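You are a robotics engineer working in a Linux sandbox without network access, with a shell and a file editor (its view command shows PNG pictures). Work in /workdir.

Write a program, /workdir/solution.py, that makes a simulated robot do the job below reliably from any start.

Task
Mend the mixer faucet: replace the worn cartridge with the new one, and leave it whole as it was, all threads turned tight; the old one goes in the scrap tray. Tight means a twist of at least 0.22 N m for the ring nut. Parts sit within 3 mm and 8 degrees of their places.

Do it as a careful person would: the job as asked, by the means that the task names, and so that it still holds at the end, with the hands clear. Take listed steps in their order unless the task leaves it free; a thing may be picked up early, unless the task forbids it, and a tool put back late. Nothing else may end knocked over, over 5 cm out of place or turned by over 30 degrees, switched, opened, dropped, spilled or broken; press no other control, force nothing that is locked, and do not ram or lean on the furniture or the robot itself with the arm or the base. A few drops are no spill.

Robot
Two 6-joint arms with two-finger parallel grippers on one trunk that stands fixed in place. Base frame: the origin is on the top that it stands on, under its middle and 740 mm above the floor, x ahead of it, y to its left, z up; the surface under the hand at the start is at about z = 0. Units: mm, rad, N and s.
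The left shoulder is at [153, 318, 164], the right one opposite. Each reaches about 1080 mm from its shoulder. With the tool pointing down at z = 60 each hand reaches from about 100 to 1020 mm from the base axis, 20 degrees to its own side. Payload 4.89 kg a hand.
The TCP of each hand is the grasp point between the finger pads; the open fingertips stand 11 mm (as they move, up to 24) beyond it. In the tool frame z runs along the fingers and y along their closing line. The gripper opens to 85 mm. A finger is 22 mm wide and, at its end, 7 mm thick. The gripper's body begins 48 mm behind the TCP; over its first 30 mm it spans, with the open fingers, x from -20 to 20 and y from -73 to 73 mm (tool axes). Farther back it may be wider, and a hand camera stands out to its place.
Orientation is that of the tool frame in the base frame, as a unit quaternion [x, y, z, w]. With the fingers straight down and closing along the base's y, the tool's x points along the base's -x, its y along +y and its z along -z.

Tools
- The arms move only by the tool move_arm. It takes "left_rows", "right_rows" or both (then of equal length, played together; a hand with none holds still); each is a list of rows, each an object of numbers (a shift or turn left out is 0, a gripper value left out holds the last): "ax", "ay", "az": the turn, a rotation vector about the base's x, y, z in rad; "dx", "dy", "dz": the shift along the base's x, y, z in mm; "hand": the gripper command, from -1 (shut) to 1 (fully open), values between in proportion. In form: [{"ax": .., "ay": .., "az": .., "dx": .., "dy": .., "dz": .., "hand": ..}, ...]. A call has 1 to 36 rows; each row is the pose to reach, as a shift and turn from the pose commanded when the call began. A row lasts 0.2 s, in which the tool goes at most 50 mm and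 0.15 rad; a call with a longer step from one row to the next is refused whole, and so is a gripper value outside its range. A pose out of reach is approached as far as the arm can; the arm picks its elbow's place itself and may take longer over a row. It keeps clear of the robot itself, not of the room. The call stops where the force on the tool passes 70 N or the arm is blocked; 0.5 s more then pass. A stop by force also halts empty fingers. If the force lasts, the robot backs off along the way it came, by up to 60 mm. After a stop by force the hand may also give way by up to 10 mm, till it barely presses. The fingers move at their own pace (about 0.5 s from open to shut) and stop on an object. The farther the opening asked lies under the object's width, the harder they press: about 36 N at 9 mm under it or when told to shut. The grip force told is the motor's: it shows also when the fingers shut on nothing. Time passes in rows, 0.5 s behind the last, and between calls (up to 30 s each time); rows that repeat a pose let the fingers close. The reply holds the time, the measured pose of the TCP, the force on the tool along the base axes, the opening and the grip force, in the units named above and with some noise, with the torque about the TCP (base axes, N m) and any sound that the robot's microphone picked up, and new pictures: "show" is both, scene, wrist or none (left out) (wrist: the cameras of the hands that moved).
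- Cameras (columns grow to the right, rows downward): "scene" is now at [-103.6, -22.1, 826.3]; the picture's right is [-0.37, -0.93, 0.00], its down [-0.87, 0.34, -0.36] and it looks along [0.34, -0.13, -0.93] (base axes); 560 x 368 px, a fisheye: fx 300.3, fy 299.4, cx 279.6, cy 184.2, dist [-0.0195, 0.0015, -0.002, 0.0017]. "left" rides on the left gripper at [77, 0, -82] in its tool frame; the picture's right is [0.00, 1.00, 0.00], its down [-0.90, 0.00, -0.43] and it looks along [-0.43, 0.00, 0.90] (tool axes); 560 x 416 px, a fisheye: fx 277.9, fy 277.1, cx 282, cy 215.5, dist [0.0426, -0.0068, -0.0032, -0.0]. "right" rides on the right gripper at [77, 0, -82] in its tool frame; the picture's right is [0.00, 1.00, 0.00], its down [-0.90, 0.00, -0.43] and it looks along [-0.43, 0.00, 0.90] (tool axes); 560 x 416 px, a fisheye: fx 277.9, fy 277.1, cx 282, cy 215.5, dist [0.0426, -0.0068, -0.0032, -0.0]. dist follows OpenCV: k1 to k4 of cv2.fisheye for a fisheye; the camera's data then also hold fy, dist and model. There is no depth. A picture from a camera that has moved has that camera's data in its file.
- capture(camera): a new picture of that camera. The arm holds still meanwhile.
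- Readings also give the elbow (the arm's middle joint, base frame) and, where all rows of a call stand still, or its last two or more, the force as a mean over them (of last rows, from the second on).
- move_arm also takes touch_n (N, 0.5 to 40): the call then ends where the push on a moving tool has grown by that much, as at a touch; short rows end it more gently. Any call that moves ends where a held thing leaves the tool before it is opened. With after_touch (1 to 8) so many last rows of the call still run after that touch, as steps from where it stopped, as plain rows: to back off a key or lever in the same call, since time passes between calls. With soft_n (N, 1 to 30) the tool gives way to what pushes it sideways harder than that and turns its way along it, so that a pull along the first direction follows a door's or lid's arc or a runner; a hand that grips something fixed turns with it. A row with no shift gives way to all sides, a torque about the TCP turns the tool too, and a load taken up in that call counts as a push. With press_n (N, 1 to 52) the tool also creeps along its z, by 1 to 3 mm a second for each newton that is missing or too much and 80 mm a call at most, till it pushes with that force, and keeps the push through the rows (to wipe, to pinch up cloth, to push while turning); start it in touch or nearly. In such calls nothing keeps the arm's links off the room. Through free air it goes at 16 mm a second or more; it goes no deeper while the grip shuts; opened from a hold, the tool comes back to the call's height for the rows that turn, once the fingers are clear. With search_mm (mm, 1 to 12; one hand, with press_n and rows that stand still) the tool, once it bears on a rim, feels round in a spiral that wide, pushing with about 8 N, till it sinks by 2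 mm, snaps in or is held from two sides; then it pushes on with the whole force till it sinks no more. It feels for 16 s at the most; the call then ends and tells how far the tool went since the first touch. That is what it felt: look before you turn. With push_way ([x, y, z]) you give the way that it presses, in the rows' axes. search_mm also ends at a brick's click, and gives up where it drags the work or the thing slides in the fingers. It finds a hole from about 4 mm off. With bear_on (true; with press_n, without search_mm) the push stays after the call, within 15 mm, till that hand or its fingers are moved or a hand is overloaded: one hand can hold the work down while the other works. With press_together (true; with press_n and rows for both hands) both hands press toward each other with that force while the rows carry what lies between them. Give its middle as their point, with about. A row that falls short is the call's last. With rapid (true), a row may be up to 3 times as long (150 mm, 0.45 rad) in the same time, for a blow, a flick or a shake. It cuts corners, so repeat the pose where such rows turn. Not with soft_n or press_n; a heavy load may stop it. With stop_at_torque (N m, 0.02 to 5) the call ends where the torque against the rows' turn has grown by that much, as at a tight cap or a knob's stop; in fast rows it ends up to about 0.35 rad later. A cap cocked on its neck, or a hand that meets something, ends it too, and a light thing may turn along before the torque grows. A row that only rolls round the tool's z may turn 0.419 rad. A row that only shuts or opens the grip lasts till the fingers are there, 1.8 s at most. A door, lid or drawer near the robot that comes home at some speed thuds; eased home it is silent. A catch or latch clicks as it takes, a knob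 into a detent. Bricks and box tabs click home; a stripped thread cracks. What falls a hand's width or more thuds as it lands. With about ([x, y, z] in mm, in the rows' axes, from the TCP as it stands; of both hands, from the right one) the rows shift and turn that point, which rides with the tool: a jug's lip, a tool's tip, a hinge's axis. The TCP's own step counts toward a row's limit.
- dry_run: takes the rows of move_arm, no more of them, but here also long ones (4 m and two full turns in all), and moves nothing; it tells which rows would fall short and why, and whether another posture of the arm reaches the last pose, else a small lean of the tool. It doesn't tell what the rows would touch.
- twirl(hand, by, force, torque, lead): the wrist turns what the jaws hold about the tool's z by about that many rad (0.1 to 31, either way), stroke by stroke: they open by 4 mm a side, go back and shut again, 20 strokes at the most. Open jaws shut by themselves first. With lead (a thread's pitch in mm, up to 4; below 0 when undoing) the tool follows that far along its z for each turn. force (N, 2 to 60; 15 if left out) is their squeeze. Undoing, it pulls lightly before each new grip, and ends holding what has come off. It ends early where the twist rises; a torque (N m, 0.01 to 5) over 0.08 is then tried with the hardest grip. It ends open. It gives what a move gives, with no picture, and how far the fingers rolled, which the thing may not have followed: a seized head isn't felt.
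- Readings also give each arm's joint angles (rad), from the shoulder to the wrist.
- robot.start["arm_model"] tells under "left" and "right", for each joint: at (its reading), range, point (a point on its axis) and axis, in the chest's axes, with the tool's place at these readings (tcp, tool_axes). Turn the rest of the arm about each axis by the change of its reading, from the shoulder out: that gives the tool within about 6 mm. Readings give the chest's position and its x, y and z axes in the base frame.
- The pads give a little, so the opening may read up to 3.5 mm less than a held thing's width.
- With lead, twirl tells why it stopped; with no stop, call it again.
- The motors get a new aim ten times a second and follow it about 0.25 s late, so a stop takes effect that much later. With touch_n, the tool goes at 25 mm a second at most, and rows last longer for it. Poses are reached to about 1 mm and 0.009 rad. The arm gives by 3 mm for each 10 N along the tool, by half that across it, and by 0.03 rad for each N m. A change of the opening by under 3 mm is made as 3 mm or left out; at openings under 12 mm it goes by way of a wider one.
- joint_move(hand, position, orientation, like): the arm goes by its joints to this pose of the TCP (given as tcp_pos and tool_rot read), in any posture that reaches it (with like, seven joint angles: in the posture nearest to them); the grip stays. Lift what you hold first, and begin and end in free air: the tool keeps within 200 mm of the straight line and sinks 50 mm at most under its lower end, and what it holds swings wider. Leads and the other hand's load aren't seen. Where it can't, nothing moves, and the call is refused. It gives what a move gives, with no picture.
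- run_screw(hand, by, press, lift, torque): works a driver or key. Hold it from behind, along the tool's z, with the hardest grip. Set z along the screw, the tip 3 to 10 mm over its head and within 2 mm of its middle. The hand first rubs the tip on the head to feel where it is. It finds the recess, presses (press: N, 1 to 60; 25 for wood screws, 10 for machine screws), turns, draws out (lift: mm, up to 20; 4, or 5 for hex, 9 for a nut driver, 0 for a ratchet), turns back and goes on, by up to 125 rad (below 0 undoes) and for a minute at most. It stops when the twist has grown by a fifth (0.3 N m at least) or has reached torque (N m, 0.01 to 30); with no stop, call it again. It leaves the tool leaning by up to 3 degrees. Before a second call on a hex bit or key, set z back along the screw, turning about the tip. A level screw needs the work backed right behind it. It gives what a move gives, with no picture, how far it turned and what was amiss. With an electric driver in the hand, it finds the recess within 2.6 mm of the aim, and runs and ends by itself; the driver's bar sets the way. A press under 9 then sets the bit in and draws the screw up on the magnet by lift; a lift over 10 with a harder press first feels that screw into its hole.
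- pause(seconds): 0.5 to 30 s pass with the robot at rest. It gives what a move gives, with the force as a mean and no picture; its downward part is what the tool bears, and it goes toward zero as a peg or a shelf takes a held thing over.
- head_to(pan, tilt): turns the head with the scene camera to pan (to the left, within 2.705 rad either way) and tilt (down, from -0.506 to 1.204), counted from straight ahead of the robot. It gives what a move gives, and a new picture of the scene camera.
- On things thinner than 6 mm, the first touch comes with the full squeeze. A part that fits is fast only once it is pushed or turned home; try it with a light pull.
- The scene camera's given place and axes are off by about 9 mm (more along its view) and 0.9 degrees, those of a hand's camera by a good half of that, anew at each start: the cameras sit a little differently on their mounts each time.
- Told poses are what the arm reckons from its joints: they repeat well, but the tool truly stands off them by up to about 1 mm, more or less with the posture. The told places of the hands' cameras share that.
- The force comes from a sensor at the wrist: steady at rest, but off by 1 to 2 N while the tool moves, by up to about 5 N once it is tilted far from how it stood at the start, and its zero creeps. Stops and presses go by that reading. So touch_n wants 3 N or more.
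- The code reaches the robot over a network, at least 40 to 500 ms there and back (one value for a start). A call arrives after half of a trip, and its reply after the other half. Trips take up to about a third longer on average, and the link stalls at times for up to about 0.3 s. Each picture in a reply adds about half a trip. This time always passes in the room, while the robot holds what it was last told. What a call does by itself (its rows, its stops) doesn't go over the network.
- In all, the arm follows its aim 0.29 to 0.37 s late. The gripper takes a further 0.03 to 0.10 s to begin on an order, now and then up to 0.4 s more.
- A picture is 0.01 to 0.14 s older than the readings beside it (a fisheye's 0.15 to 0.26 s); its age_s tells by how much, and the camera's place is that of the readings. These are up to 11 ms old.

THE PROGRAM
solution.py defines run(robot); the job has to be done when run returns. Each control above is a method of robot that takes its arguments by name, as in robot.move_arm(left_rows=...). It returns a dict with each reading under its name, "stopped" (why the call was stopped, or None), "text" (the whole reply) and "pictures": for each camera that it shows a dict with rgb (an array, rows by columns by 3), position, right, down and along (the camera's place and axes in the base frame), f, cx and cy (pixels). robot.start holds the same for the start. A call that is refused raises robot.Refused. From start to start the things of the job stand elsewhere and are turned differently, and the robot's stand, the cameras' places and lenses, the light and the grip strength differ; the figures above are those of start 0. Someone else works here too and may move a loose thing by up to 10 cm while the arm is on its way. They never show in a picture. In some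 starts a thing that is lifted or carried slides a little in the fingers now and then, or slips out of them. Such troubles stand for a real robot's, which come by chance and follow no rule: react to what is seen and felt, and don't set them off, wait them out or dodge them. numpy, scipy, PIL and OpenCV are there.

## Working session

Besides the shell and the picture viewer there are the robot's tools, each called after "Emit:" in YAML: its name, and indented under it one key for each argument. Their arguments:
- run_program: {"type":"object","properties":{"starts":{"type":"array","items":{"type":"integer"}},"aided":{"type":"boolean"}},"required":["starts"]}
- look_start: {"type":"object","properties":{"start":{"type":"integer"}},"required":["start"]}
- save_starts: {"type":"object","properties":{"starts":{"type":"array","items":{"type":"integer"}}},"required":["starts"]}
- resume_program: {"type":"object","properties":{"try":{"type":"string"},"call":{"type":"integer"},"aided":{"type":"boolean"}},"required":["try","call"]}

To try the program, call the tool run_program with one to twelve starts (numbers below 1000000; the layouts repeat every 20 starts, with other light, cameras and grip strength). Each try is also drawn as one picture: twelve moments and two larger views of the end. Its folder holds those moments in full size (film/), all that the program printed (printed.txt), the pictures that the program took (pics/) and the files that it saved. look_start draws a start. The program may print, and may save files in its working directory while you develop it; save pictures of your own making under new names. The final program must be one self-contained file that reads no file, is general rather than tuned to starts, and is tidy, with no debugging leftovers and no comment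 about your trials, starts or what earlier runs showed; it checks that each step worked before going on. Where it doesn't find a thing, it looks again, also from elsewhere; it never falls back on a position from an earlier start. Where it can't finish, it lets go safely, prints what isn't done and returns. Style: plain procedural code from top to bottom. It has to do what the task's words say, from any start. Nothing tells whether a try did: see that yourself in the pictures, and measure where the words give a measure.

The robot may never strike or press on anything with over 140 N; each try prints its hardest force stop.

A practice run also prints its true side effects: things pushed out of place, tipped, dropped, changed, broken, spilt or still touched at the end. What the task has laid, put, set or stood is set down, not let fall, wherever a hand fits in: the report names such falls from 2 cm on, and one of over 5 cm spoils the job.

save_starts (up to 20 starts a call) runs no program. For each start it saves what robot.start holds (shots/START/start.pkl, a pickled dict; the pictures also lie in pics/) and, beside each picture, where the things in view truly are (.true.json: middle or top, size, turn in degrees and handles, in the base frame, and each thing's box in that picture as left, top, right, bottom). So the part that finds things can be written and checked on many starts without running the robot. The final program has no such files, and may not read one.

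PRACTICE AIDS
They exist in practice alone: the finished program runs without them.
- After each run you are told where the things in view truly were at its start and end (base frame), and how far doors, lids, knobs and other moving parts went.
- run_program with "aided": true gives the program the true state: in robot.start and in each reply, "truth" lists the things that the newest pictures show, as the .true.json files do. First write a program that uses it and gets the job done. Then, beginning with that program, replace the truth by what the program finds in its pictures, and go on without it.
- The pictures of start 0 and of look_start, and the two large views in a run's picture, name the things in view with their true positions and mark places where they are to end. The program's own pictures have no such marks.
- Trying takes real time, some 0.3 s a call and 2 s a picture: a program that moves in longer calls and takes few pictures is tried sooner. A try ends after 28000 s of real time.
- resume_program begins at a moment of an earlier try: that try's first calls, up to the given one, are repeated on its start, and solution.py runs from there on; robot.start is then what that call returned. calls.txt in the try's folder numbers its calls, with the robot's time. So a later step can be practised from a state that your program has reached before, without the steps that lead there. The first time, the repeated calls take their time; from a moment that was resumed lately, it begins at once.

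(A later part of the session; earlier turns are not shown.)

View /workdir/tmp/m_scene0.png

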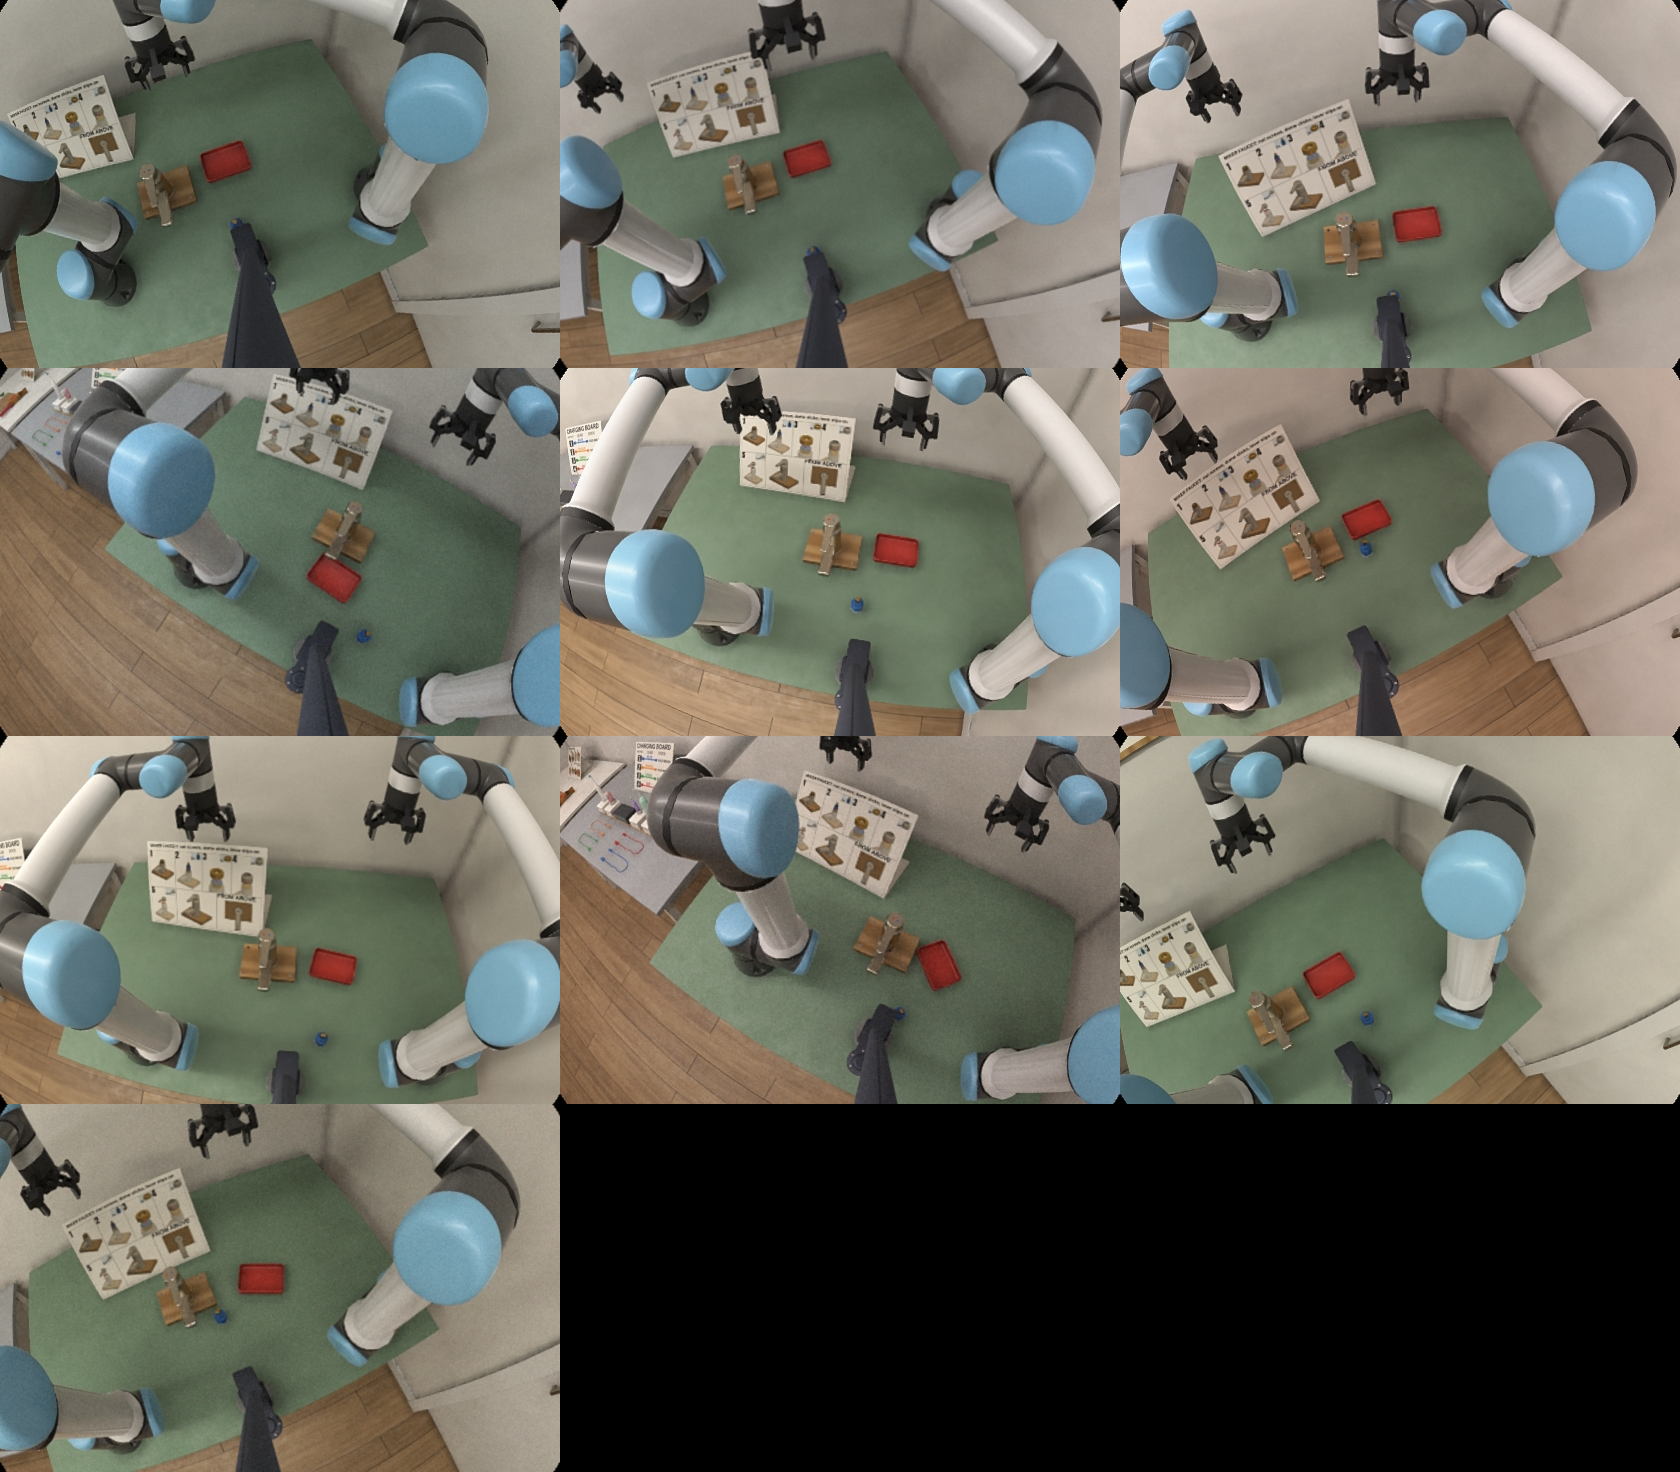

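View /workdir/tmp/m_left0.png

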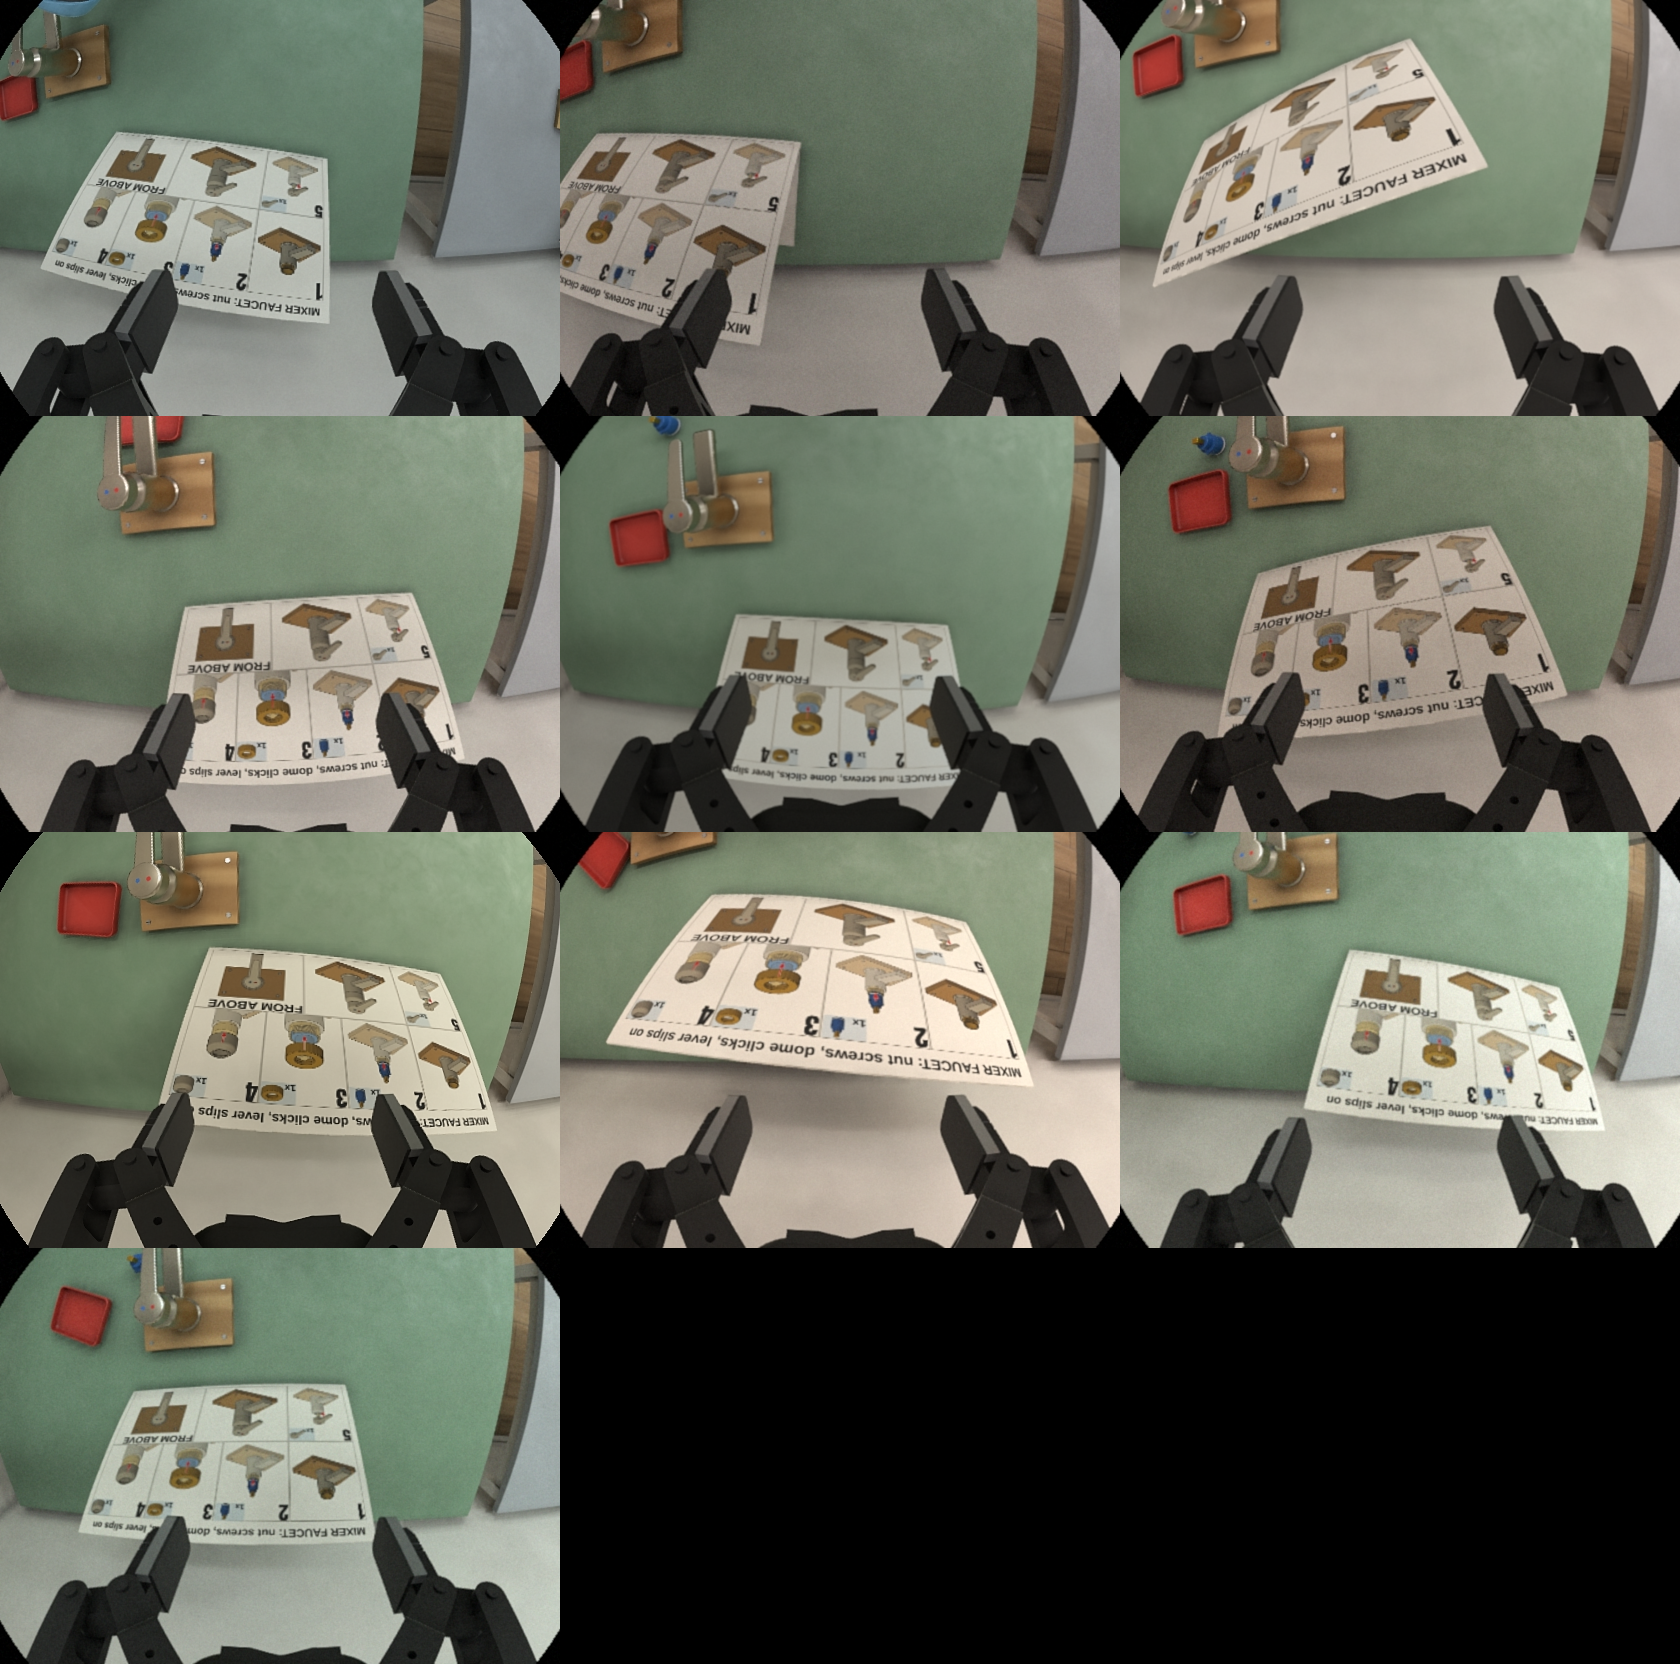

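```bash
cd /workdir; cat > lib.py <<'EOF'
import numpy as np, math, json, pickle
from scipy.spatial.transform import Rotation as Rot
DOWN = Rot.from_quat([0, 1, 0, 0])
S = {}
def init(robot):
    S['robot'] = robot; S['last'] = robot.start
    for h in ('left', 'right'):
        S[h] = [np.array(robot.start[h + '_tcp_pos'], float), Rot.from_quat(robot.start[h + '_tool_rot'])]
def ori(yaw=0, pitch=0, roll=0):
    return Rot.from_euler('z', yaw, degrees=True) * Rot.from_euler('y', pitch, degrees=True) * Rot.from_euler('x', roll, degrees=True) * DOWN
def brief(r, h, tag=''):
    print(tag, 't=%.1f' % r['time'], h, r[h + '_tcp_pos'], 'yaw %.1f' % yaw_of(Rot.from_quat(r[h+'_tool_rot'])), 'F', r[h + '_contact_force'], 'T', r[h + '_torque'], 'op', r[h + '_opening'], 'gf', r[h + '_grasp_force'], 'stop', r['stopped'], extra(r))
def yaw_of(R):
    x = R.apply([-1, 0, 0]); return math.degrees(math.atan2(x[1], x[0]))
def extra(r):
    return [l for l in r['text'].split('\n') if not l.startswith(('time', 'left_', 'right_', 'chest', 'head pan'))]
def go(h, p=None, R=None, grip=None, step=45, hold=1, tag='', **kw):
    robot = S['robot']
    r = S['last']
    p0 = np.array(r[h + '_tcp_pos'], float); R0 = Rot.from_quat(r[h + '_tool_rot'])
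    if not r['stopped']: p0, R0 = S[h]
    p = p0 if p is None else np.array(p, float); R = R0 if R is None else R
    d = p - p0; w = (R * R0.inv()).as_rotvec()
    n = max(1, int(math.ceil(np.linalg.norm(d) / step)), int(math.ceil(np.linalg.norm(w) / 0.14)))
    rows = []
    for i in list(range(1, n + 1)) + [n] * hold:
        a = i / n
        row = dict(dx=d[0] * a, dy=d[1] * a, dz=d[2] * a, ax=w[0] * a, ay=w[1] * a, az=w[2] * a)
        if grip is not None: row['hand'] = grip
        rows.append({k: float(v) for k, v in row.items()})
    r = robot.move_arm(**{h + '_rows': rows[:36]}, **kw)
    S['last'] = r; S[h] = [p, R]
    if r['stopped'] or 'press_n' in kw or 'soft_n' in kw: S[h] = [np.array(r[h + '_tcp_pos'], float), Rot.from_quat(r[h + '_tool_rot'])]
    brief(r, h, tag)
    return r
def call(h, name, tag='', **kw):
    r = getattr(S['robot'], name)(**kw); S['last'] = r
    S[h] = [np.array(r[h + '_tcp_pos'], float), Rot.from_quat(r[h + '_tool_rot'])]
    brief(r, h, tag or name); return r
def cam_at(h, target, dist, yaw, pitch, **kw):
    R = ori(yaw, pitch)
    along = R.apply([-0.43, 0, 0.903])
    c = np.array(target, float) - along * dist
    return go(h, c - R.apply([77, 0, -82]), R, **kw)
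def snap(h):
    return S['robot'].capture(camera=h)
def gcmd(mm): return float(np.clip(mm / 42.5 - 1, -1, 1))
EOF
cat > mk.sh <<'EOF'
#!/bin/bash
cat lib.py "$1" > solution.py
EOF
chmod +x mk.sh
cat > e1.py <<'EOF'
def run(robot):
    init(robot)
    print([m for m in dir(robot) if not m.startswith('_')])
    go('right', [400,-250,390])
    for t in ([655,430,190],[650,330,190],[650,230,190],[600,430,70],[600,300,70]):
        cam_at('left', t, 190, 0, -25); snap('left')
    go('left',[450,450,400],ori(0))
    F=[370,130,140]
    cam_at('right', F, 190, 0, 0); snap('right')
    cam_at('right', F, 190, 90, 0); snap('right')
    cam_at('right', [370,130,120], 190, 90, -40); snap('right')
    go('right',[300,-100,300],ori(90))
    for yaw in (90,135,180):
        cam_at('right', [194,24,36], 170, yaw, -15); snap('right')
    print(S['last']['text'])
EOF
./mk.sh e1.py
```

```text
(no output)
```

Emit:
run_program:
  starts: [4]
  aided: true

```text
start 4: the program ran to its end; ended at 36 s after 25 calls; force stops 0; side effects: none; picture: runs/002_start4/film.png
truly, at the start (base frame, mm): new cartridge middle [194.0, 24.0, 36.0], turned -19.0 degrees; faucet lever middle [332.0, 130.0, 156.0], turned -90.0 degrees; faucet dome middle [370.0, 130.0, 124.0], turned -90.0 degrees; scrap top [400.0, -70.0, 4.0], turned -90.0 degrees; leaflet middle [677.0, 332.0, 133.0], turned -93.0 degrees; scrap tray middle [400.0, -70.0, 11.0], turned -90.0 degrees
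truly, at the end (base frame, mm): new cartridge middle [194.0, 24.0, 36.0], turned -19.0 degrees; faucet lever middle [332.0, 130.0, 156.0], turned -90.0 degrees; faucet dome middle [370.0, 130.0, 124.0], turned -90.0 degrees; scrap tray middle [400.0, -70.0, 11.0], turned -90.0 degrees; leaflet middle [677.0, 332.0, 133.0], turned -93.0 degrees
op None ["left joints allow a turn about the tool's z of: [2.618, -3.316]"]
 t=13.2 left [558.0, 300.2, 149.2] yaw -0.1 F [-0.9, -1.3, 2.3] T [0.14, 0.04, 0.05] op 85.1 gf 0.1 stop None ["left joints allow a turn about the tool's z of: [2.967, -2.967]"]
 t=16.1 left [449.9, 450.0, 400.1] yaw -0.0 F [0.2, -0.6, 0.1] T [0.09, 0.02, -0.01] op 85.1 gf 0.0 stop None ["left joints allow a turn about the tool's z of: [2.618, -3.491]"]
 t=19.2 right [365.0, 130.3, 229.8] yaw 0.0 F [-0.3, -0.9, 0.1] T [0.14, -0.03, -0.01] op 85.1 gf 0.0 stop None ["right joints allow a turn about the tool's z of: [2.094, -3.84]"]
 t=23.1 right [369.8, 125.3, 229.5] yaw 90.2 F [-0.8, 0.3, -0.4] T [-0.04, -0.06, 0.01] op 85.1 gf 0.2 stop None ["right joints allow a turn about the tool's z of: [3.665, -2.269]"]
 t=25.6 right [370.3, 69.0, 186.2] yaw 90.2 F [-0.3, 1.6, 0.2] T [-0.22, -0.06, -0.03] op 85.1 gf 0.0 stop None ["right joints allow a turn about the tool's z of: [3.84, -2.094]"]
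 t=28.1 right [299.5, -100.3, 300.2] yaw 90.2 F [0.1, -0.4, -0.2] T [0.06, 0.04, -0.03] op 85.1 gf 0.1 stop None ["right joints allow a turn about the tool's z of: [4.014, -1.92]"]
 t=30.4 right [194.0, 9.4, 106.7] yaw 90.1 F [-1.1, -0.9, -0.6] T [0.14, -0.14, -0.04] op 85.1 gf 0.0 stop None ["right joints allow a turn about the tool's z of: [3.665, -2.269]"]
 t=33.0 right [204.5, 13.5, 106.3] yaw 134.9 F [-0.9, -0.6, 0.2] T [0.04, -0.1, -0.05] op 85.1 gf 0.1 stop None ["right joints allow a turn about the tool's z of: [4.538, -1.396]"]
 t=35.7 right [208.7, 23.7, 106.4] yaw -179.9 F [-0.2, 0.1, -0.6] T [-0.03, 0.03, -0.01] op 85.1 gf 0.1 stop None ["right joints allow a turn about the tool's z of: [5.236, -0.698]"]
time: 35.7
left_tcp_pos: [450.0, 450.2, 399.9]
left_tool_rot: [0.0, 1.0, -0.002, -0.001]
left_contact_force: [-0.4, -0.3, 0.1]
left_torque: [0.05, -0.07, -0.01]
left_opening: 85.1
left_grasp_force: 0.0
left_joint angles: [-0.428, -0.281, 0.0, 1.672, 1.389, 1.569, -0.429]
left_elbow: [-44.0, 365.0, 571.9]
right_tcp_pos: [208.7, 23.7, 106.4]
right_tool_rot: [0.991, 0.001, -0.131, 0.0]
right_contact_force: [-0.2, 0.1, -0.6]
right_torque: [-0.03, 0.03, -0.01]
right_opening: 85.1
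right_grasp_force: 0.1
right_joint angles: [0.85, 0.131, 0.0, 2.059, 2.014, 1.374, -2.311]
right_elbow: [91.1, -373.9, 584.9]
right joints allow a turn about the tool's z of: [5.236, -0.698]
chest position: [0.1, -0.2, 163.8]
chest axes: [[1.0, 0.0, 0.0], [0.0, 1.0, 0.0], [0.0, 0.0, 1.0]]
head pan, tilt: [0.18, 1.065]
```

```bash
cd /workdir; ls runs/002_start4 runs/002_start4/pics; head -3 runs/002_start4/printed.txt; cat runs/002_start4/calls.txt | head -8; cat > mont.py <<'EOF'
import sys
from PIL import Image
def mont(files,out,cols=3,scale=1.0,rot=0,crop=None):
    ims=[Image.open(f).convert('RGB') for f in files]
    if crop: ims=[i.crop(crop) for i in ims]
    if rot: ims=[i.rotate(rot,expand=True) for i in ims]
    ims=[i.resize((int(i.width*scale),int(i.height*scale)),Image.LANCZOS) for i in ims]
    w=max(i.width for i in ims);h=max(i.height for i in ims)
    cols=min(cols,len(ims))
    M=Image.new('RGB',(w*cols,h*((len(ims)+cols-1)//cols)))
    for k,im in enumerate(ims): M.paste(im,((k%cols)*w,(k//cols)*h))
    M.save(out)
if __name__=='__main__':
    import argparse
    a=argparse.ArgumentParser();a.add_argument('files',nargs='+');a.add_argument('-o',default='tmp/m.png');a.add_argument('-c',type=int,default=3);a.add_argument('-s',type=float,default=1);a.add_argument('-r',type=int,default=0);a.add_argument('--crop',default=None)
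    a=a.parse_args();mont(a.files,a.o,a.c,a.s,a.r,tuple(map(int,a.crop.split(','))) if a.crop else None)
EOF
python3 mont.py $(ls runs/002_start4/pics/*left.png | tail -5) -r 180 -o tmp/a.png; python3 mont.py $(ls runs/002_start4/pics/*right.png | tail -6) -r 180 -o tmp/b.png
```

```text
runs/002_start4:
calls.txt
film
film.png
pics
printed.txt
solution.py

runs/002_start4/pics:
000_left.json
000_left.png
000_right.json
000_right.png
000_scene.json
000_scene.png
003_left.json
003_left.png
006_left.json
006_left.png
008_left.json
008_left.png
010_left.json
010_left.png
013_left.json
013_left.png
017_right.json
017_right.png
019_right.json
019_right.png
022_right.json
022_right.png
025_right.json
025_right.png
028_right.json
028_right.png
030_right.json
030_right.png
['Refused', 'start']
 t=2.2 right [399.9, -249.4, 390.2] yaw 0.0 F [-0.2, -0.2, -0.1] T [0.04, -0.02, 0.0] op 85.1 gf 0.1 stop None ["right joints allow a turn about the tool's z of: [2.967, -3.142]"]
 t=4.5 left [612.7, 430.5, 269.2] yaw -0.1 F [-1.1, -1.9, 2.2] T [0.21, -0.03, 0.09] op 85.1 gf 0.2 stop None ["left joints allow a turn about the tool's z of: [2.618, -3.316]"]
1 2.2 s move_arm
2 4.5 s move_arm
3 4.7 s capture
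4 6.5 s move_arm
5 6.8 s capture
6 8.6 s move_arm
7 8.8 s capture
8 11.2 s move_arm
```

View /workdir/tmp/a.png

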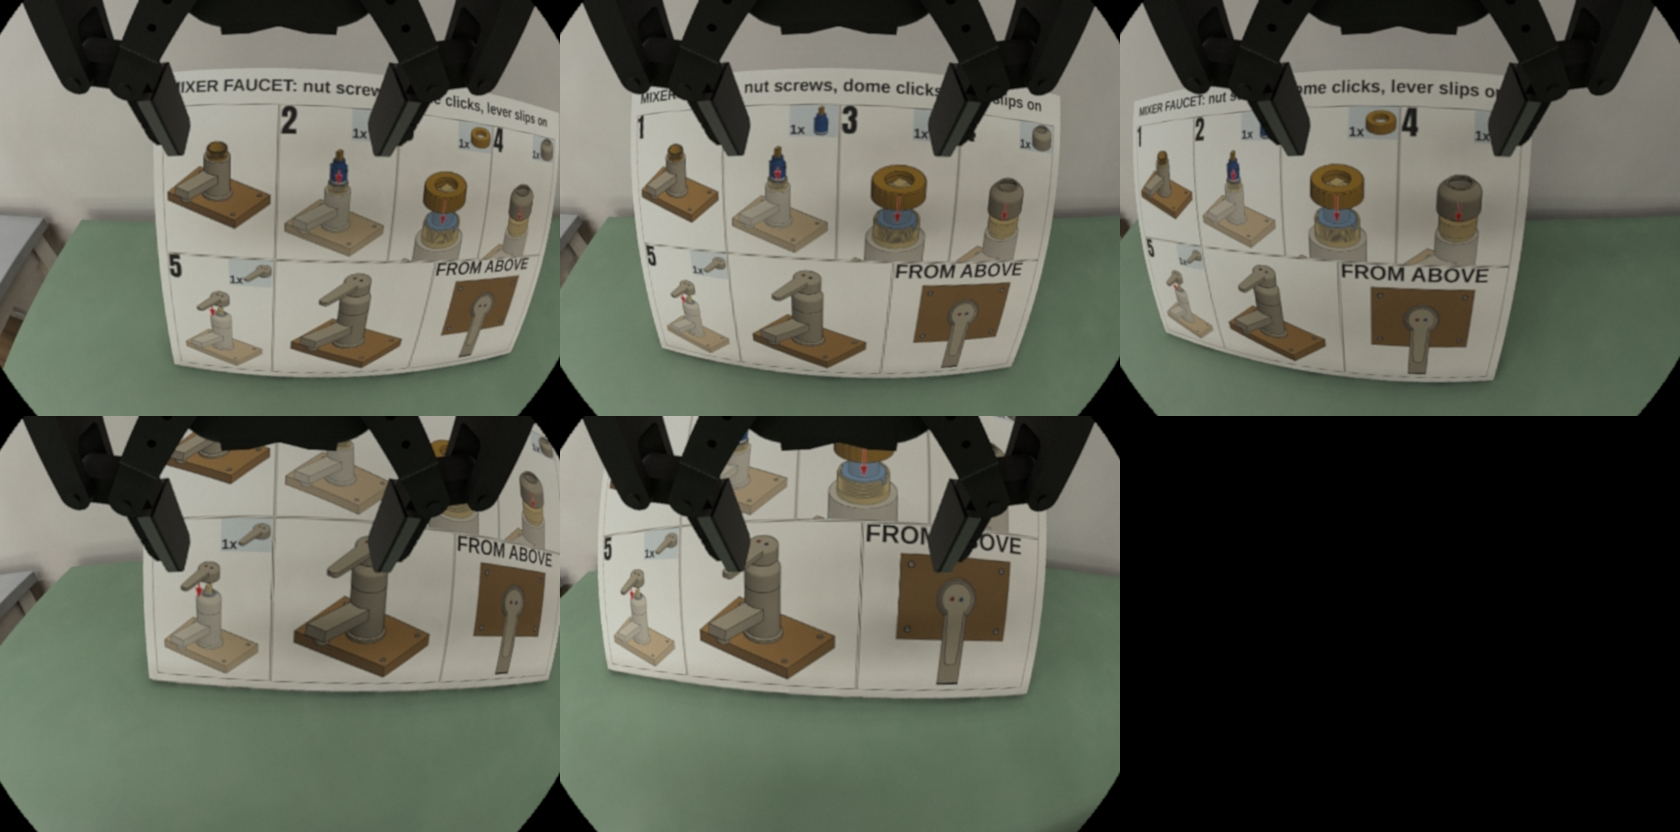

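View /workdir/tmp/b.png

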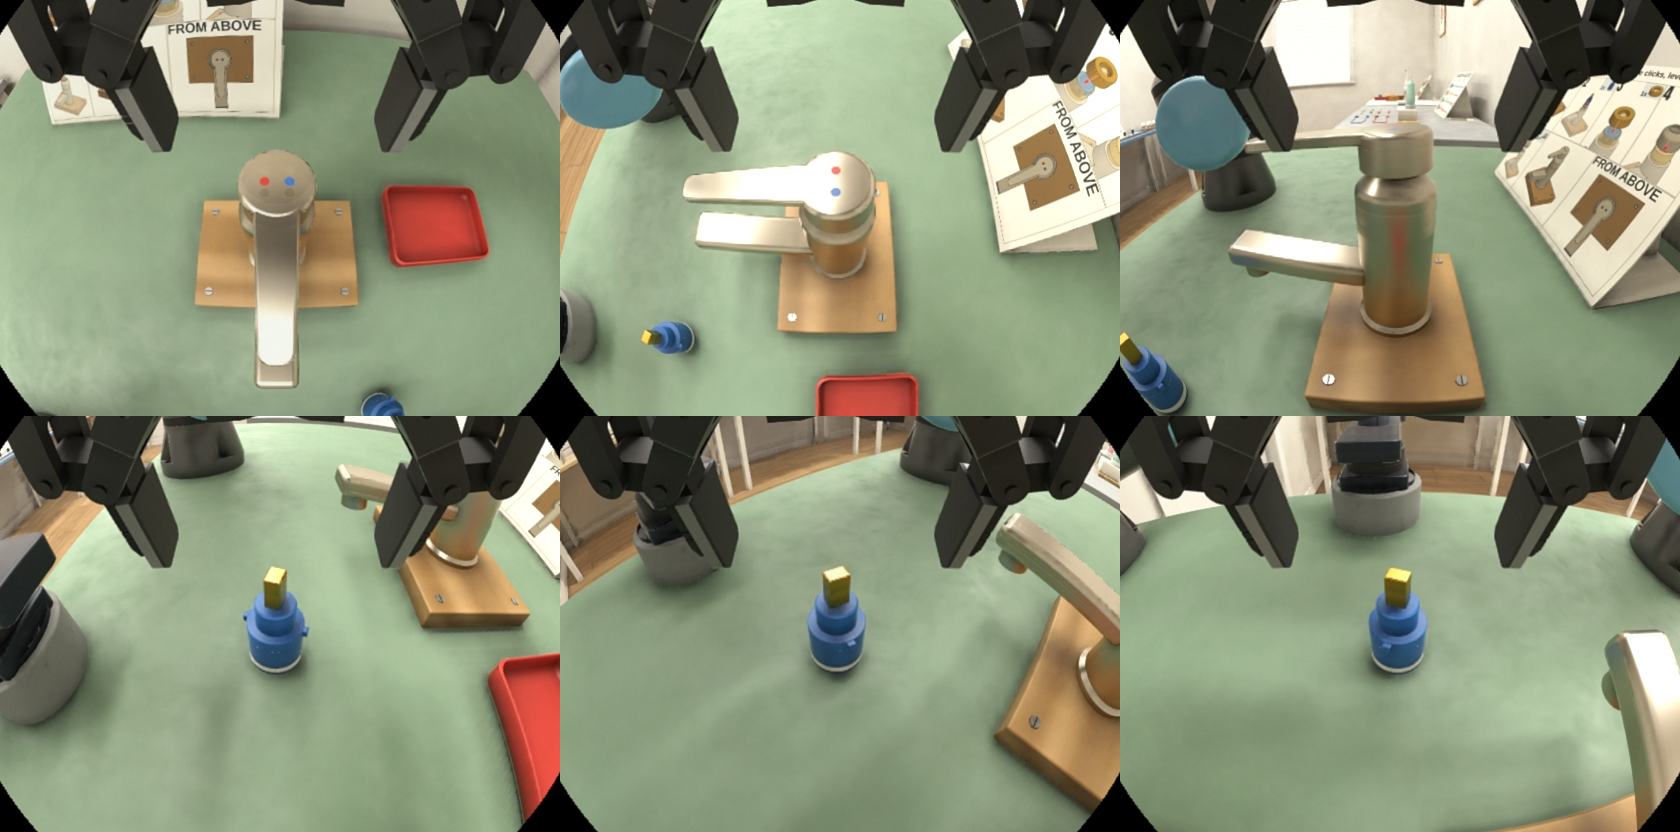

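```bash
cd /workdir; P=runs/002_start4/pics; python3 mont.py $P/025_right.png $P/028_right.png $P/030_right.png -r 180 --crop 224,145,344,275 -s 4 -o tmp/a.png; python3 - <<'EOF'
from PIL import Image
P='runs/002_start4/pics/'
a=Image.open(P+'003_left.png').rotate(180).crop((160,130,400,260)).resize((960,520),Image.LANCZOS)
b=Image.open(P+'008_left.png').rotate(180).crop((170,140,390,270)).resize((880,520),Image.LANCZOS)
M=Image.new('RGB',(1840,520));M.paste(a,(0,0));M.paste(b,(960,0));M.point(lambda v:min(255,int(v*1.5))).save('tmp/b.png')
EOF
```

```text
(no output)
```

View /workdir/tmp/a.png

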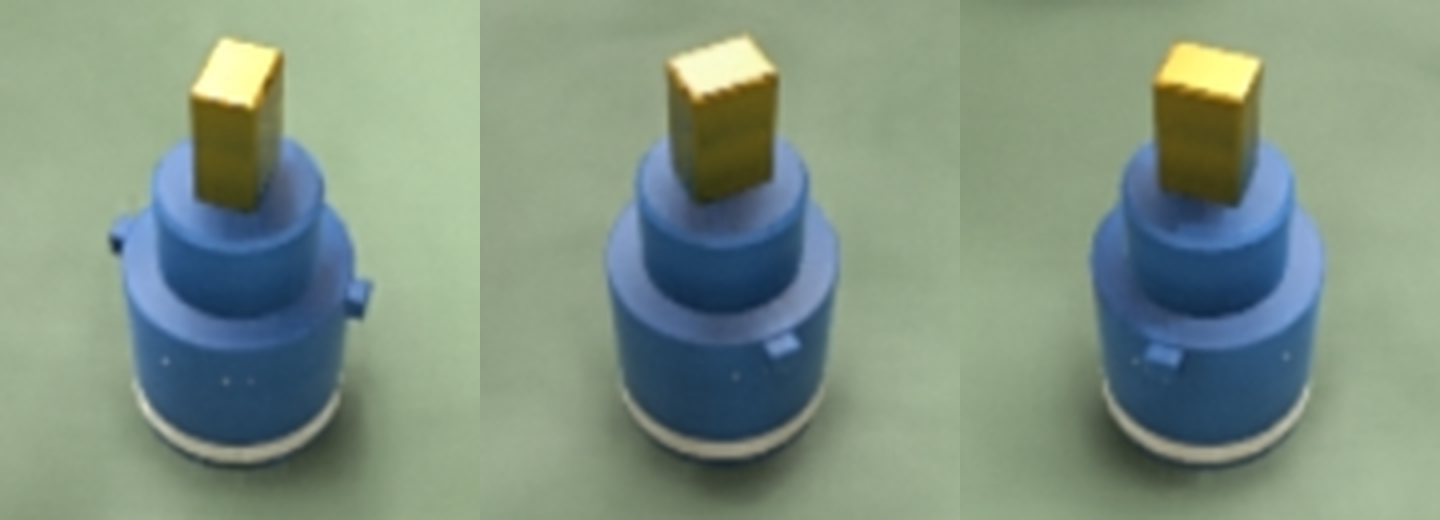

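View /workdir/tmp/b.png

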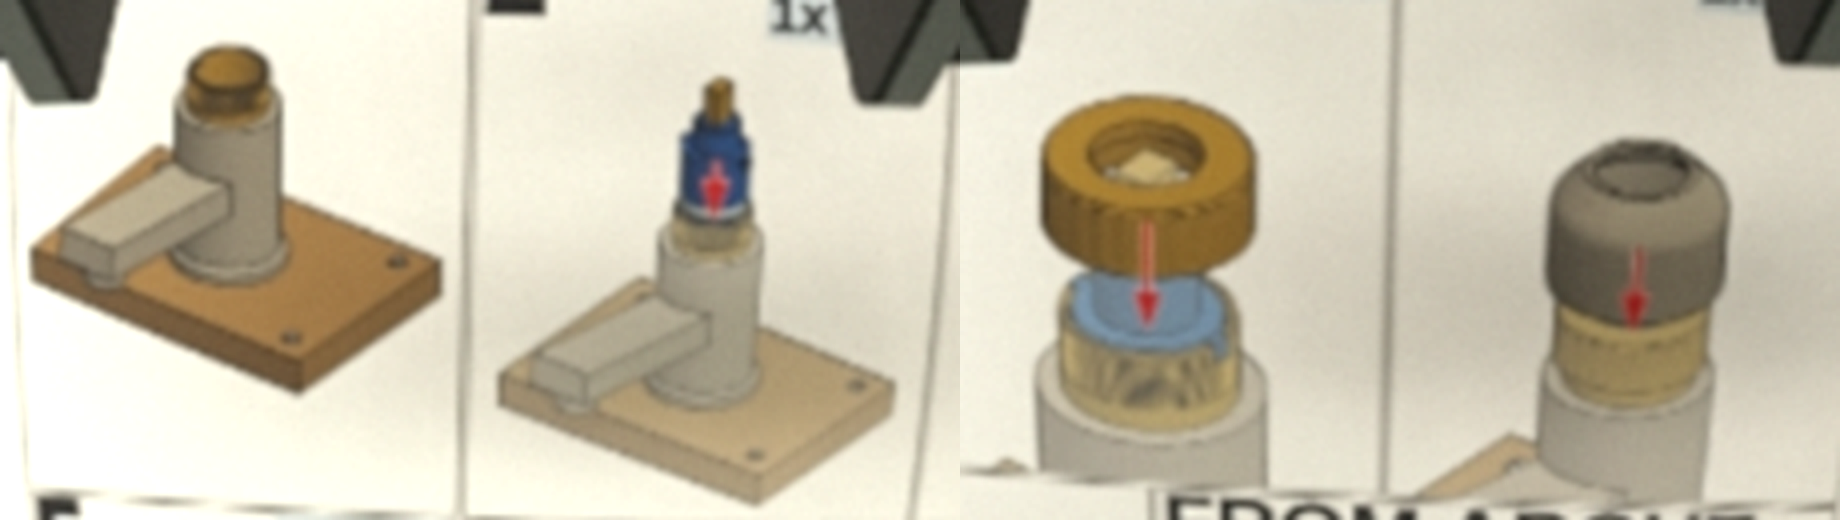

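```bash
cd /workdir; sed -i "s/return \[l for l in r\['text'\].split('\\\\n') if not l.startswith(('time', 'left_', 'right_', 'chest', 'head pan'))\]/return [l for l in r['text'].split('\\\\n') if not l.startswith(('time', 'left_', 'right_', 'chest', 'head pan', 'left joints allow', 'right joints allow'))]/" lib.py; grep -n "joints allow" lib.py; cat > e2.py <<'EOF'
def run(robot):
    init(robot)
    h='right'
    go('left',[400,500,400])
    X,Y=370,130
    go(h,[X,Y,230],ori(0),grip=gcmd(70))
    go(h,[X,Y,156],step=20); snap(h)
    go(h,grip=-1,hold=0,tag='grip'); snap(h)
    for dz in (2,4,6,9,12,16,20,30):
        go(h,[X,Y,156+dz],step=2,hold=2,tag='lift')
    go(h,[X,Y,220]); snap(h)
    go(h,[330,-220,220]); 
    go(h,[330,-220,40]); 
    go(h,[330,-220,5],touch_n=4,step=4,tag='down'); snap(h)
    go(h,grip=gcmd(70),hold=0); 
    go(h,[330,-220,100]); snap(h)
    go(h,[330,-220,220]); 
    go(h,[X,Y,220]); snap(h)
    cam_at('right', [370,130,130], 170, 60, -30); snap('right')
    go(h,[X,Y,220],ori(0))
    go(h,[X,Y,122],step=20); snap(h)
    go(h,grip=-1,hold=0,tag='grip'); snap(h)
    for dz in (2,4,6,9,12,16,20,30):
        go(h,[X,Y,122+dz],step=2,hold=2,tag='lift')
    go(h,[X,Y,220]); snap(h)
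    go(h,[250,-100,220]); 
    go(h,[250,-100,40]); 
    go(h,[250,-100,5],touch_n=4,step=4,tag='down'); snap(h)
    go(h,grip=gcmd(75),hold=0); 
    go(h,[250,-100,100]); snap(h)
    go(h,[250,-100,220]); 
    go(h,[X,Y,200]); snap(h)
    cam_at('right', [370,130,130], 170, 60, -30); snap('right')
    go(h,[X,Y,200],ori(0))
EOF
./mk.sh e2.py
```

```text
16:    return [l for l in r['text'].split('\n') if not l.startswith(('time', 'left_', 'right_', 'chest', 'head pan', 'left joints allow', 'right joints allow'))]
```

Emit:
run_program:
  starts: [4]
  aided: true

```text
start 4: the program ran to its end; ended at 86 s after 56 calls; force stops 0; side effects: none; picture: runs/003_start4/film.png
truly, at the start (base frame, mm): new cartridge middle [194.0, 24.0, 36.0], turned -19.0 degrees; faucet lever middle [332.0, 130.0, 156.0], turned -90.0 degrees; faucet dome middle [370.0, 130.0, 124.0], turned -90.0 degrees; scrap top [400.0, -70.0, 4.0], turned -90.0 degrees; leaflet middle [677.0, 332.0, 133.0], turned -93.0 degrees; scrap tray middle [400.0, -70.0, 11.0], turned -90.0 degrees
truly, at the end (base frame, mm): new cartridge middle [194.0, 24.0, 36.0], turned -19.0 degrees; faucet lever middle [296.0, -222.0, 13.0], turned -86.0 degrees; ring nut middle [370.0, 130.0, 121.0], turned -90.0 degrees; faucet dome middle [249.0, -100.0, 19.0], turned -89.0 degrees; worn cartridge middle [370.0, 130.0, 126.0], turned -90.0 degrees; scrap top [400.0, -70.0, 4.0], turned -90.0 degrees; scrap tray middle [400.0, -70.0, 11.0], turned -90.0 degrees; leaflet middle [677.0, 332.0, 133.0], turned -93.0 degrees
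gf 40.2 stop None []
lift t=51.5 right [370.3, 129.8, 122.0] yaw 0.0 F [0.1, 0.0, -2.3] T [-0.46, 0.05, -0.18] op 53.6 gf 40.7 stop None []
lift t=53.0 right [370.6, 129.7, 122.1] yaw 0.0 F [0.7, 0.6, -10.0] T [-0.15, -0.01, -0.06] op 53.6 gf 41.1 stop None []
lift t=54.5 right [370.5, 129.7, 122.2] yaw 0.0 F [0.5, -0.9, -15.3] T [0.14, 0.07, -0.05] op 53.6 gf 40.8 stop None ['heard: pop']
lift t=56.2 right [370.5, 129.8, 122.4] yaw 0.0 F [1.6, 0.4, -24.3] T [0.27, -0.01, 0.0] op 53.6 gf 40.8 stop None []
lift t=58.0 right [370.5, 129.8, 122.6] yaw 0.0 F [2.8, 1.8, -30.0] T [0.39, -0.06, 0.06] op 53.6 gf 40.3 stop None ['heard: snap']
lift t=59.7 right [370.5, 130.0, 122.8] yaw 0.0 F [4.0, 3.4, -37.8] T [0.37, -0.03, -0.01] op 53.6 gf 40.7 stop None []
lift t=62.4 right [370.4, 130.1, 141.4] yaw -0.0 F [0.4, -1.0, -0.2] T [0.07, 0.02, 0.0] op 53.6 gf 40.2 stop None ['heard: pop']
lift t=64.6 right [370.4, 130.2, 151.8] yaw -0.0 F [0.4, -0.5, -0.2] T [0.07, 0.07, -0.04] op 53.6 gf 40.3 stop None []
 t=66.1 right [370.5, 129.9, 219.7] yaw -0.0 F [-0.5, -0.7, -0.8] T [0.09, -0.07, -0.03] op 53.6 gf 40.4 stop None []
 t=68.7 right [250.4, -99.8, 219.7] yaw -0.0 F [-0.3, -0.2, -0.6] T [0.04, -0.03, -0.01] op 53.6 gf 40.6 stop None []
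 t=70.7 right [249.8, -100.4, 40.1] yaw -0.0 F [-1.1, 0.0, -1.0] T [0.0, -0.13, -0.01] op 53.6 gf 40.5 stop None []
down t=72.3 right [250.0, -100.4, 30.0] yaw -0.0 F [-0.2, -0.5, -0.6] T [0.06, -0.01, 0.0] op 53.6 gf 40.7 stop stopped in row 5 (right hand): the force on the tool changed by as much as was asked; the commanded pose now lies on the row's line, as far along as the tool got ["stopped in row 5 (right hand): the force on the tool changed by as much as was asked; the commanded pose now lies on the row's line, as far along as the tool got"]
 t=73.9 right [250.1, -100.4, 30.1] yaw -0.0 F [-0.3, -0.4, -0.3] T [0.04, -0.03, 0.0] op 75.7 gf 0.0 stop None []
 t=75.4 right [249.7, -99.5, 100.9] yaw -0.0 F [-0.9, -0.1, -0.9] T [0.03, -0.1, -0.02] op 75.7 gf 0.0 stop None []
 t=77.4 right [250.0, -100.1, 220.4] yaw -0.0 F [0.1, -0.6, 0.5] T [0.07, 0.04, -0.04] op 75.7 gf 0.0 stop None []
 t=79.7 right [370.4, 130.5, 200.1] yaw -0.0 F [-0.4, -0.2, -0.2] T [0.03, -0.05, 0.0] op 75.7 gf 0.1 stop None []
 t=83.0 right [353.9, 102.4, 194.6] yaw 60.0 F [-0.5, -0.3, -0.6] T [0.05, -0.08, -0.03] op 75.7 gf 0.0 stop None []
 t=86.3 right [370.1, 130.1, 200.2] yaw -0.2 F [-0.2, -0.4, -0.7] T [0.04, -0.01, -0.01] op 75.7 gf 0.1 stop None []
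```

```bash
cd /workdir; R=runs/003_start4; head -27 $R/printed.txt | cut -c1-170; ls $R/pics | grep png; python3 mont.py $(ls $R/pics/*right.png | tail -n +2) -r 180 -c 4 -s 0.85 -o tmp/a.png
```

```text
 t=1.8 left [400.0, 500.0, 399.8] yaw 0.0 F [0.2, 0.1, -0.2] T [-0.02, 0.02, 0.02] op 85.1 gf 0.0 stop None []
 t=4.1 right [369.1, 130.2, 229.9] yaw 0.0 F [0.3, -0.2, -0.2] T [0.03, 0.06, 0.0] op 70.4 gf 0.0 stop None []
 t=6.0 right [370.0, 129.8, 156.0] yaw 0.0 F [-0.3, -0.2, 0.2] T [0.03, -0.01, -0.01] op 70.4 gf 0.0 stop None []
grip t=8.4 right [370.1, 129.8, 158.8] yaw 0.0 F [-1.6, -1.4, 7.0] T [0.01, -0.05, 0.0] op 45.3 gf 40.1 stop None []
lift t=10.2 right [370.1, 129.8, 158.8] yaw 0.0 F [-0.8, -0.8, 2.6] T [0.07, -0.06, 0.0] op 45.3 gf 41.1 stop None []
lift t=11.7 right [370.1, 129.8, 159.2] yaw 0.0 F [-0.7, -0.5, -1.6] T [0.07, -0.12, 0.0] op 45.3 gf 40.4 stop None []
lift t=13.2 right [370.0, 129.7, 161.5] yaw -0.0 F [-1.0, -0.5, -1.7] T [0.07, -0.15, 0.0] op 45.3 gf 40.4 stop None []
lift t=15.0 right [370.0, 129.7, 164.4] yaw -0.0 F [-0.1, -0.5, -2.0] T [0.07, -0.02, -0.01] op 45.3 gf 40.1 stop None []
lift t=16.7 right [369.9, 129.9, 168.4] yaw -0.0 F [-0.7, -0.9, -2.2] T [0.13, -0.08, -0.02] op 45.3 gf 40.1 stop None []
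lift t=18.4 right [370.2, 129.8, 172.3] yaw -0.0 F [-0.2, 0.1, -1.7] T [0.0, -0.02, 0.0] op 45.3 gf 40.4 stop None []
lift t=20.1 right [370.2, 129.9, 176.2] yaw -0.0 F [0.2, -0.5, -1.6] T [0.08, 0.02, -0.03] op 45.3 gf 39.9 stop None []
lift t=22.4 right [370.2, 129.7, 186.3] yaw -0.0 F [0.4, 0.2, -1.9] T [-0.03, 0.06, -0.03] op 45.3 gf 40.0 stop None []
 t=23.7 right [370.2, 129.9, 220.4] yaw -0.0 F [-0.2, 0.0, -1.3] T [0.0, -0.03, 0.0] op 45.3 gf 40.0 stop None []
 t=26.7 right [329.5, -219.5, 220.4] yaw 0.0 F [0.5, -0.2, -1.3] T [0.04, 0.07, -0.01] op 45.3 gf 40.6 stop None []
 t=28.6 right [330.1, -219.9, 40.4] yaw -0.0 F [0.3, -0.5, -0.9] T [0.08, 0.03, 0.0] op 45.3 gf 40.2 stop None []
down t=30.8 right [329.7, -220.1, 21.9] yaw 0.0 F [-1.1, -0.5, 0.3] T [0.02, -0.09, 0.0] op 45.3 gf 39.9 stop stopped in row 7 (right hand): the force on the tool changed
 t=32.5 right [329.7, -220.1, 21.8] yaw 0.0 F [-1.0, -0.6, -0.5] T [0.08, -0.12, 0.01] op 70.4 gf 0.0 stop None []
 t=34.0 right [330.1, -219.9, 100.2] yaw 0.0 F [0.3, 0.5, 0.0] T [-0.06, 0.05, -0.03] op 70.4 gf 0.2 stop None []
 t=36.1 right [330.4, -220.0, 219.9] yaw 0.0 F [0.2, 0.0, -0.8] T [-0.01, 0.05, -0.01] op 70.4 gf 0.0 stop None []
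 t=38.8 right [369.5, 130.4, 219.6] yaw 0.0 F [0.4, -0.1, -0.3] T [0.01, 0.06, 0.0] op 70.4 gf 0.0 stop None []
 t=42.0 right [354.0, 102.1, 194.0] yaw 59.9 F [-0.6, -0.5, -0.9] T [0.09, -0.12, -0.03] op 70.4 gf 0.0 stop None []
 t=45.2 right [370.4, 130.1, 220.2] yaw -0.1 F [-0.3, -0.9, -0.4] T [0.1, -0.02, -0.02] op 70.4 gf 0.2 stop None []
 t=47.4 right [370.2, 130.1, 121.5] yaw 0.0 F [-0.2, -1.6, 0.1] T [0.23, 0.0, 0.01] op 70.4 gf 0.1 stop None []
grip t=49.7 right [370.3, 129.8, 121.9] yaw 0.0 F [0.2, -0.2, 0.1] T [-0.13, 0.0, -0.03] op 53.6 gf 40.2 stop None []
lift t=51.5 right [370.3, 129.8, 122.0] yaw 0.0 F [0.1, 0.0, -2.3] T [-0.46, 0.05, -0.18] op 53.6 gf 40.7 stop None []
lift t=53.0 right [370.6, 129.7, 122.1] yaw 0.0 F [0.7, 0.6, -10.0] T [-0.15, -0.01, -0.06] op 53.6 gf 41.1 stop None []
lift t=54.5 right [370.5, 129.7, 122.2] yaw 0.0 F [0.5, -0.9, -15.3] T [0.14, 0.07, -0.05] op 53.6 gf 40.8 stop None ['heard: pop']
000_left.png
000_right.png
000_scene.png
005_right.png
007_right.png
020_right.png
025_right.png
028_right.png
032_right.png
035_right.png
039_right.png
041_right.png
054_right.png
059_right.png
062_right.png
066_right.png
069_right.png
```

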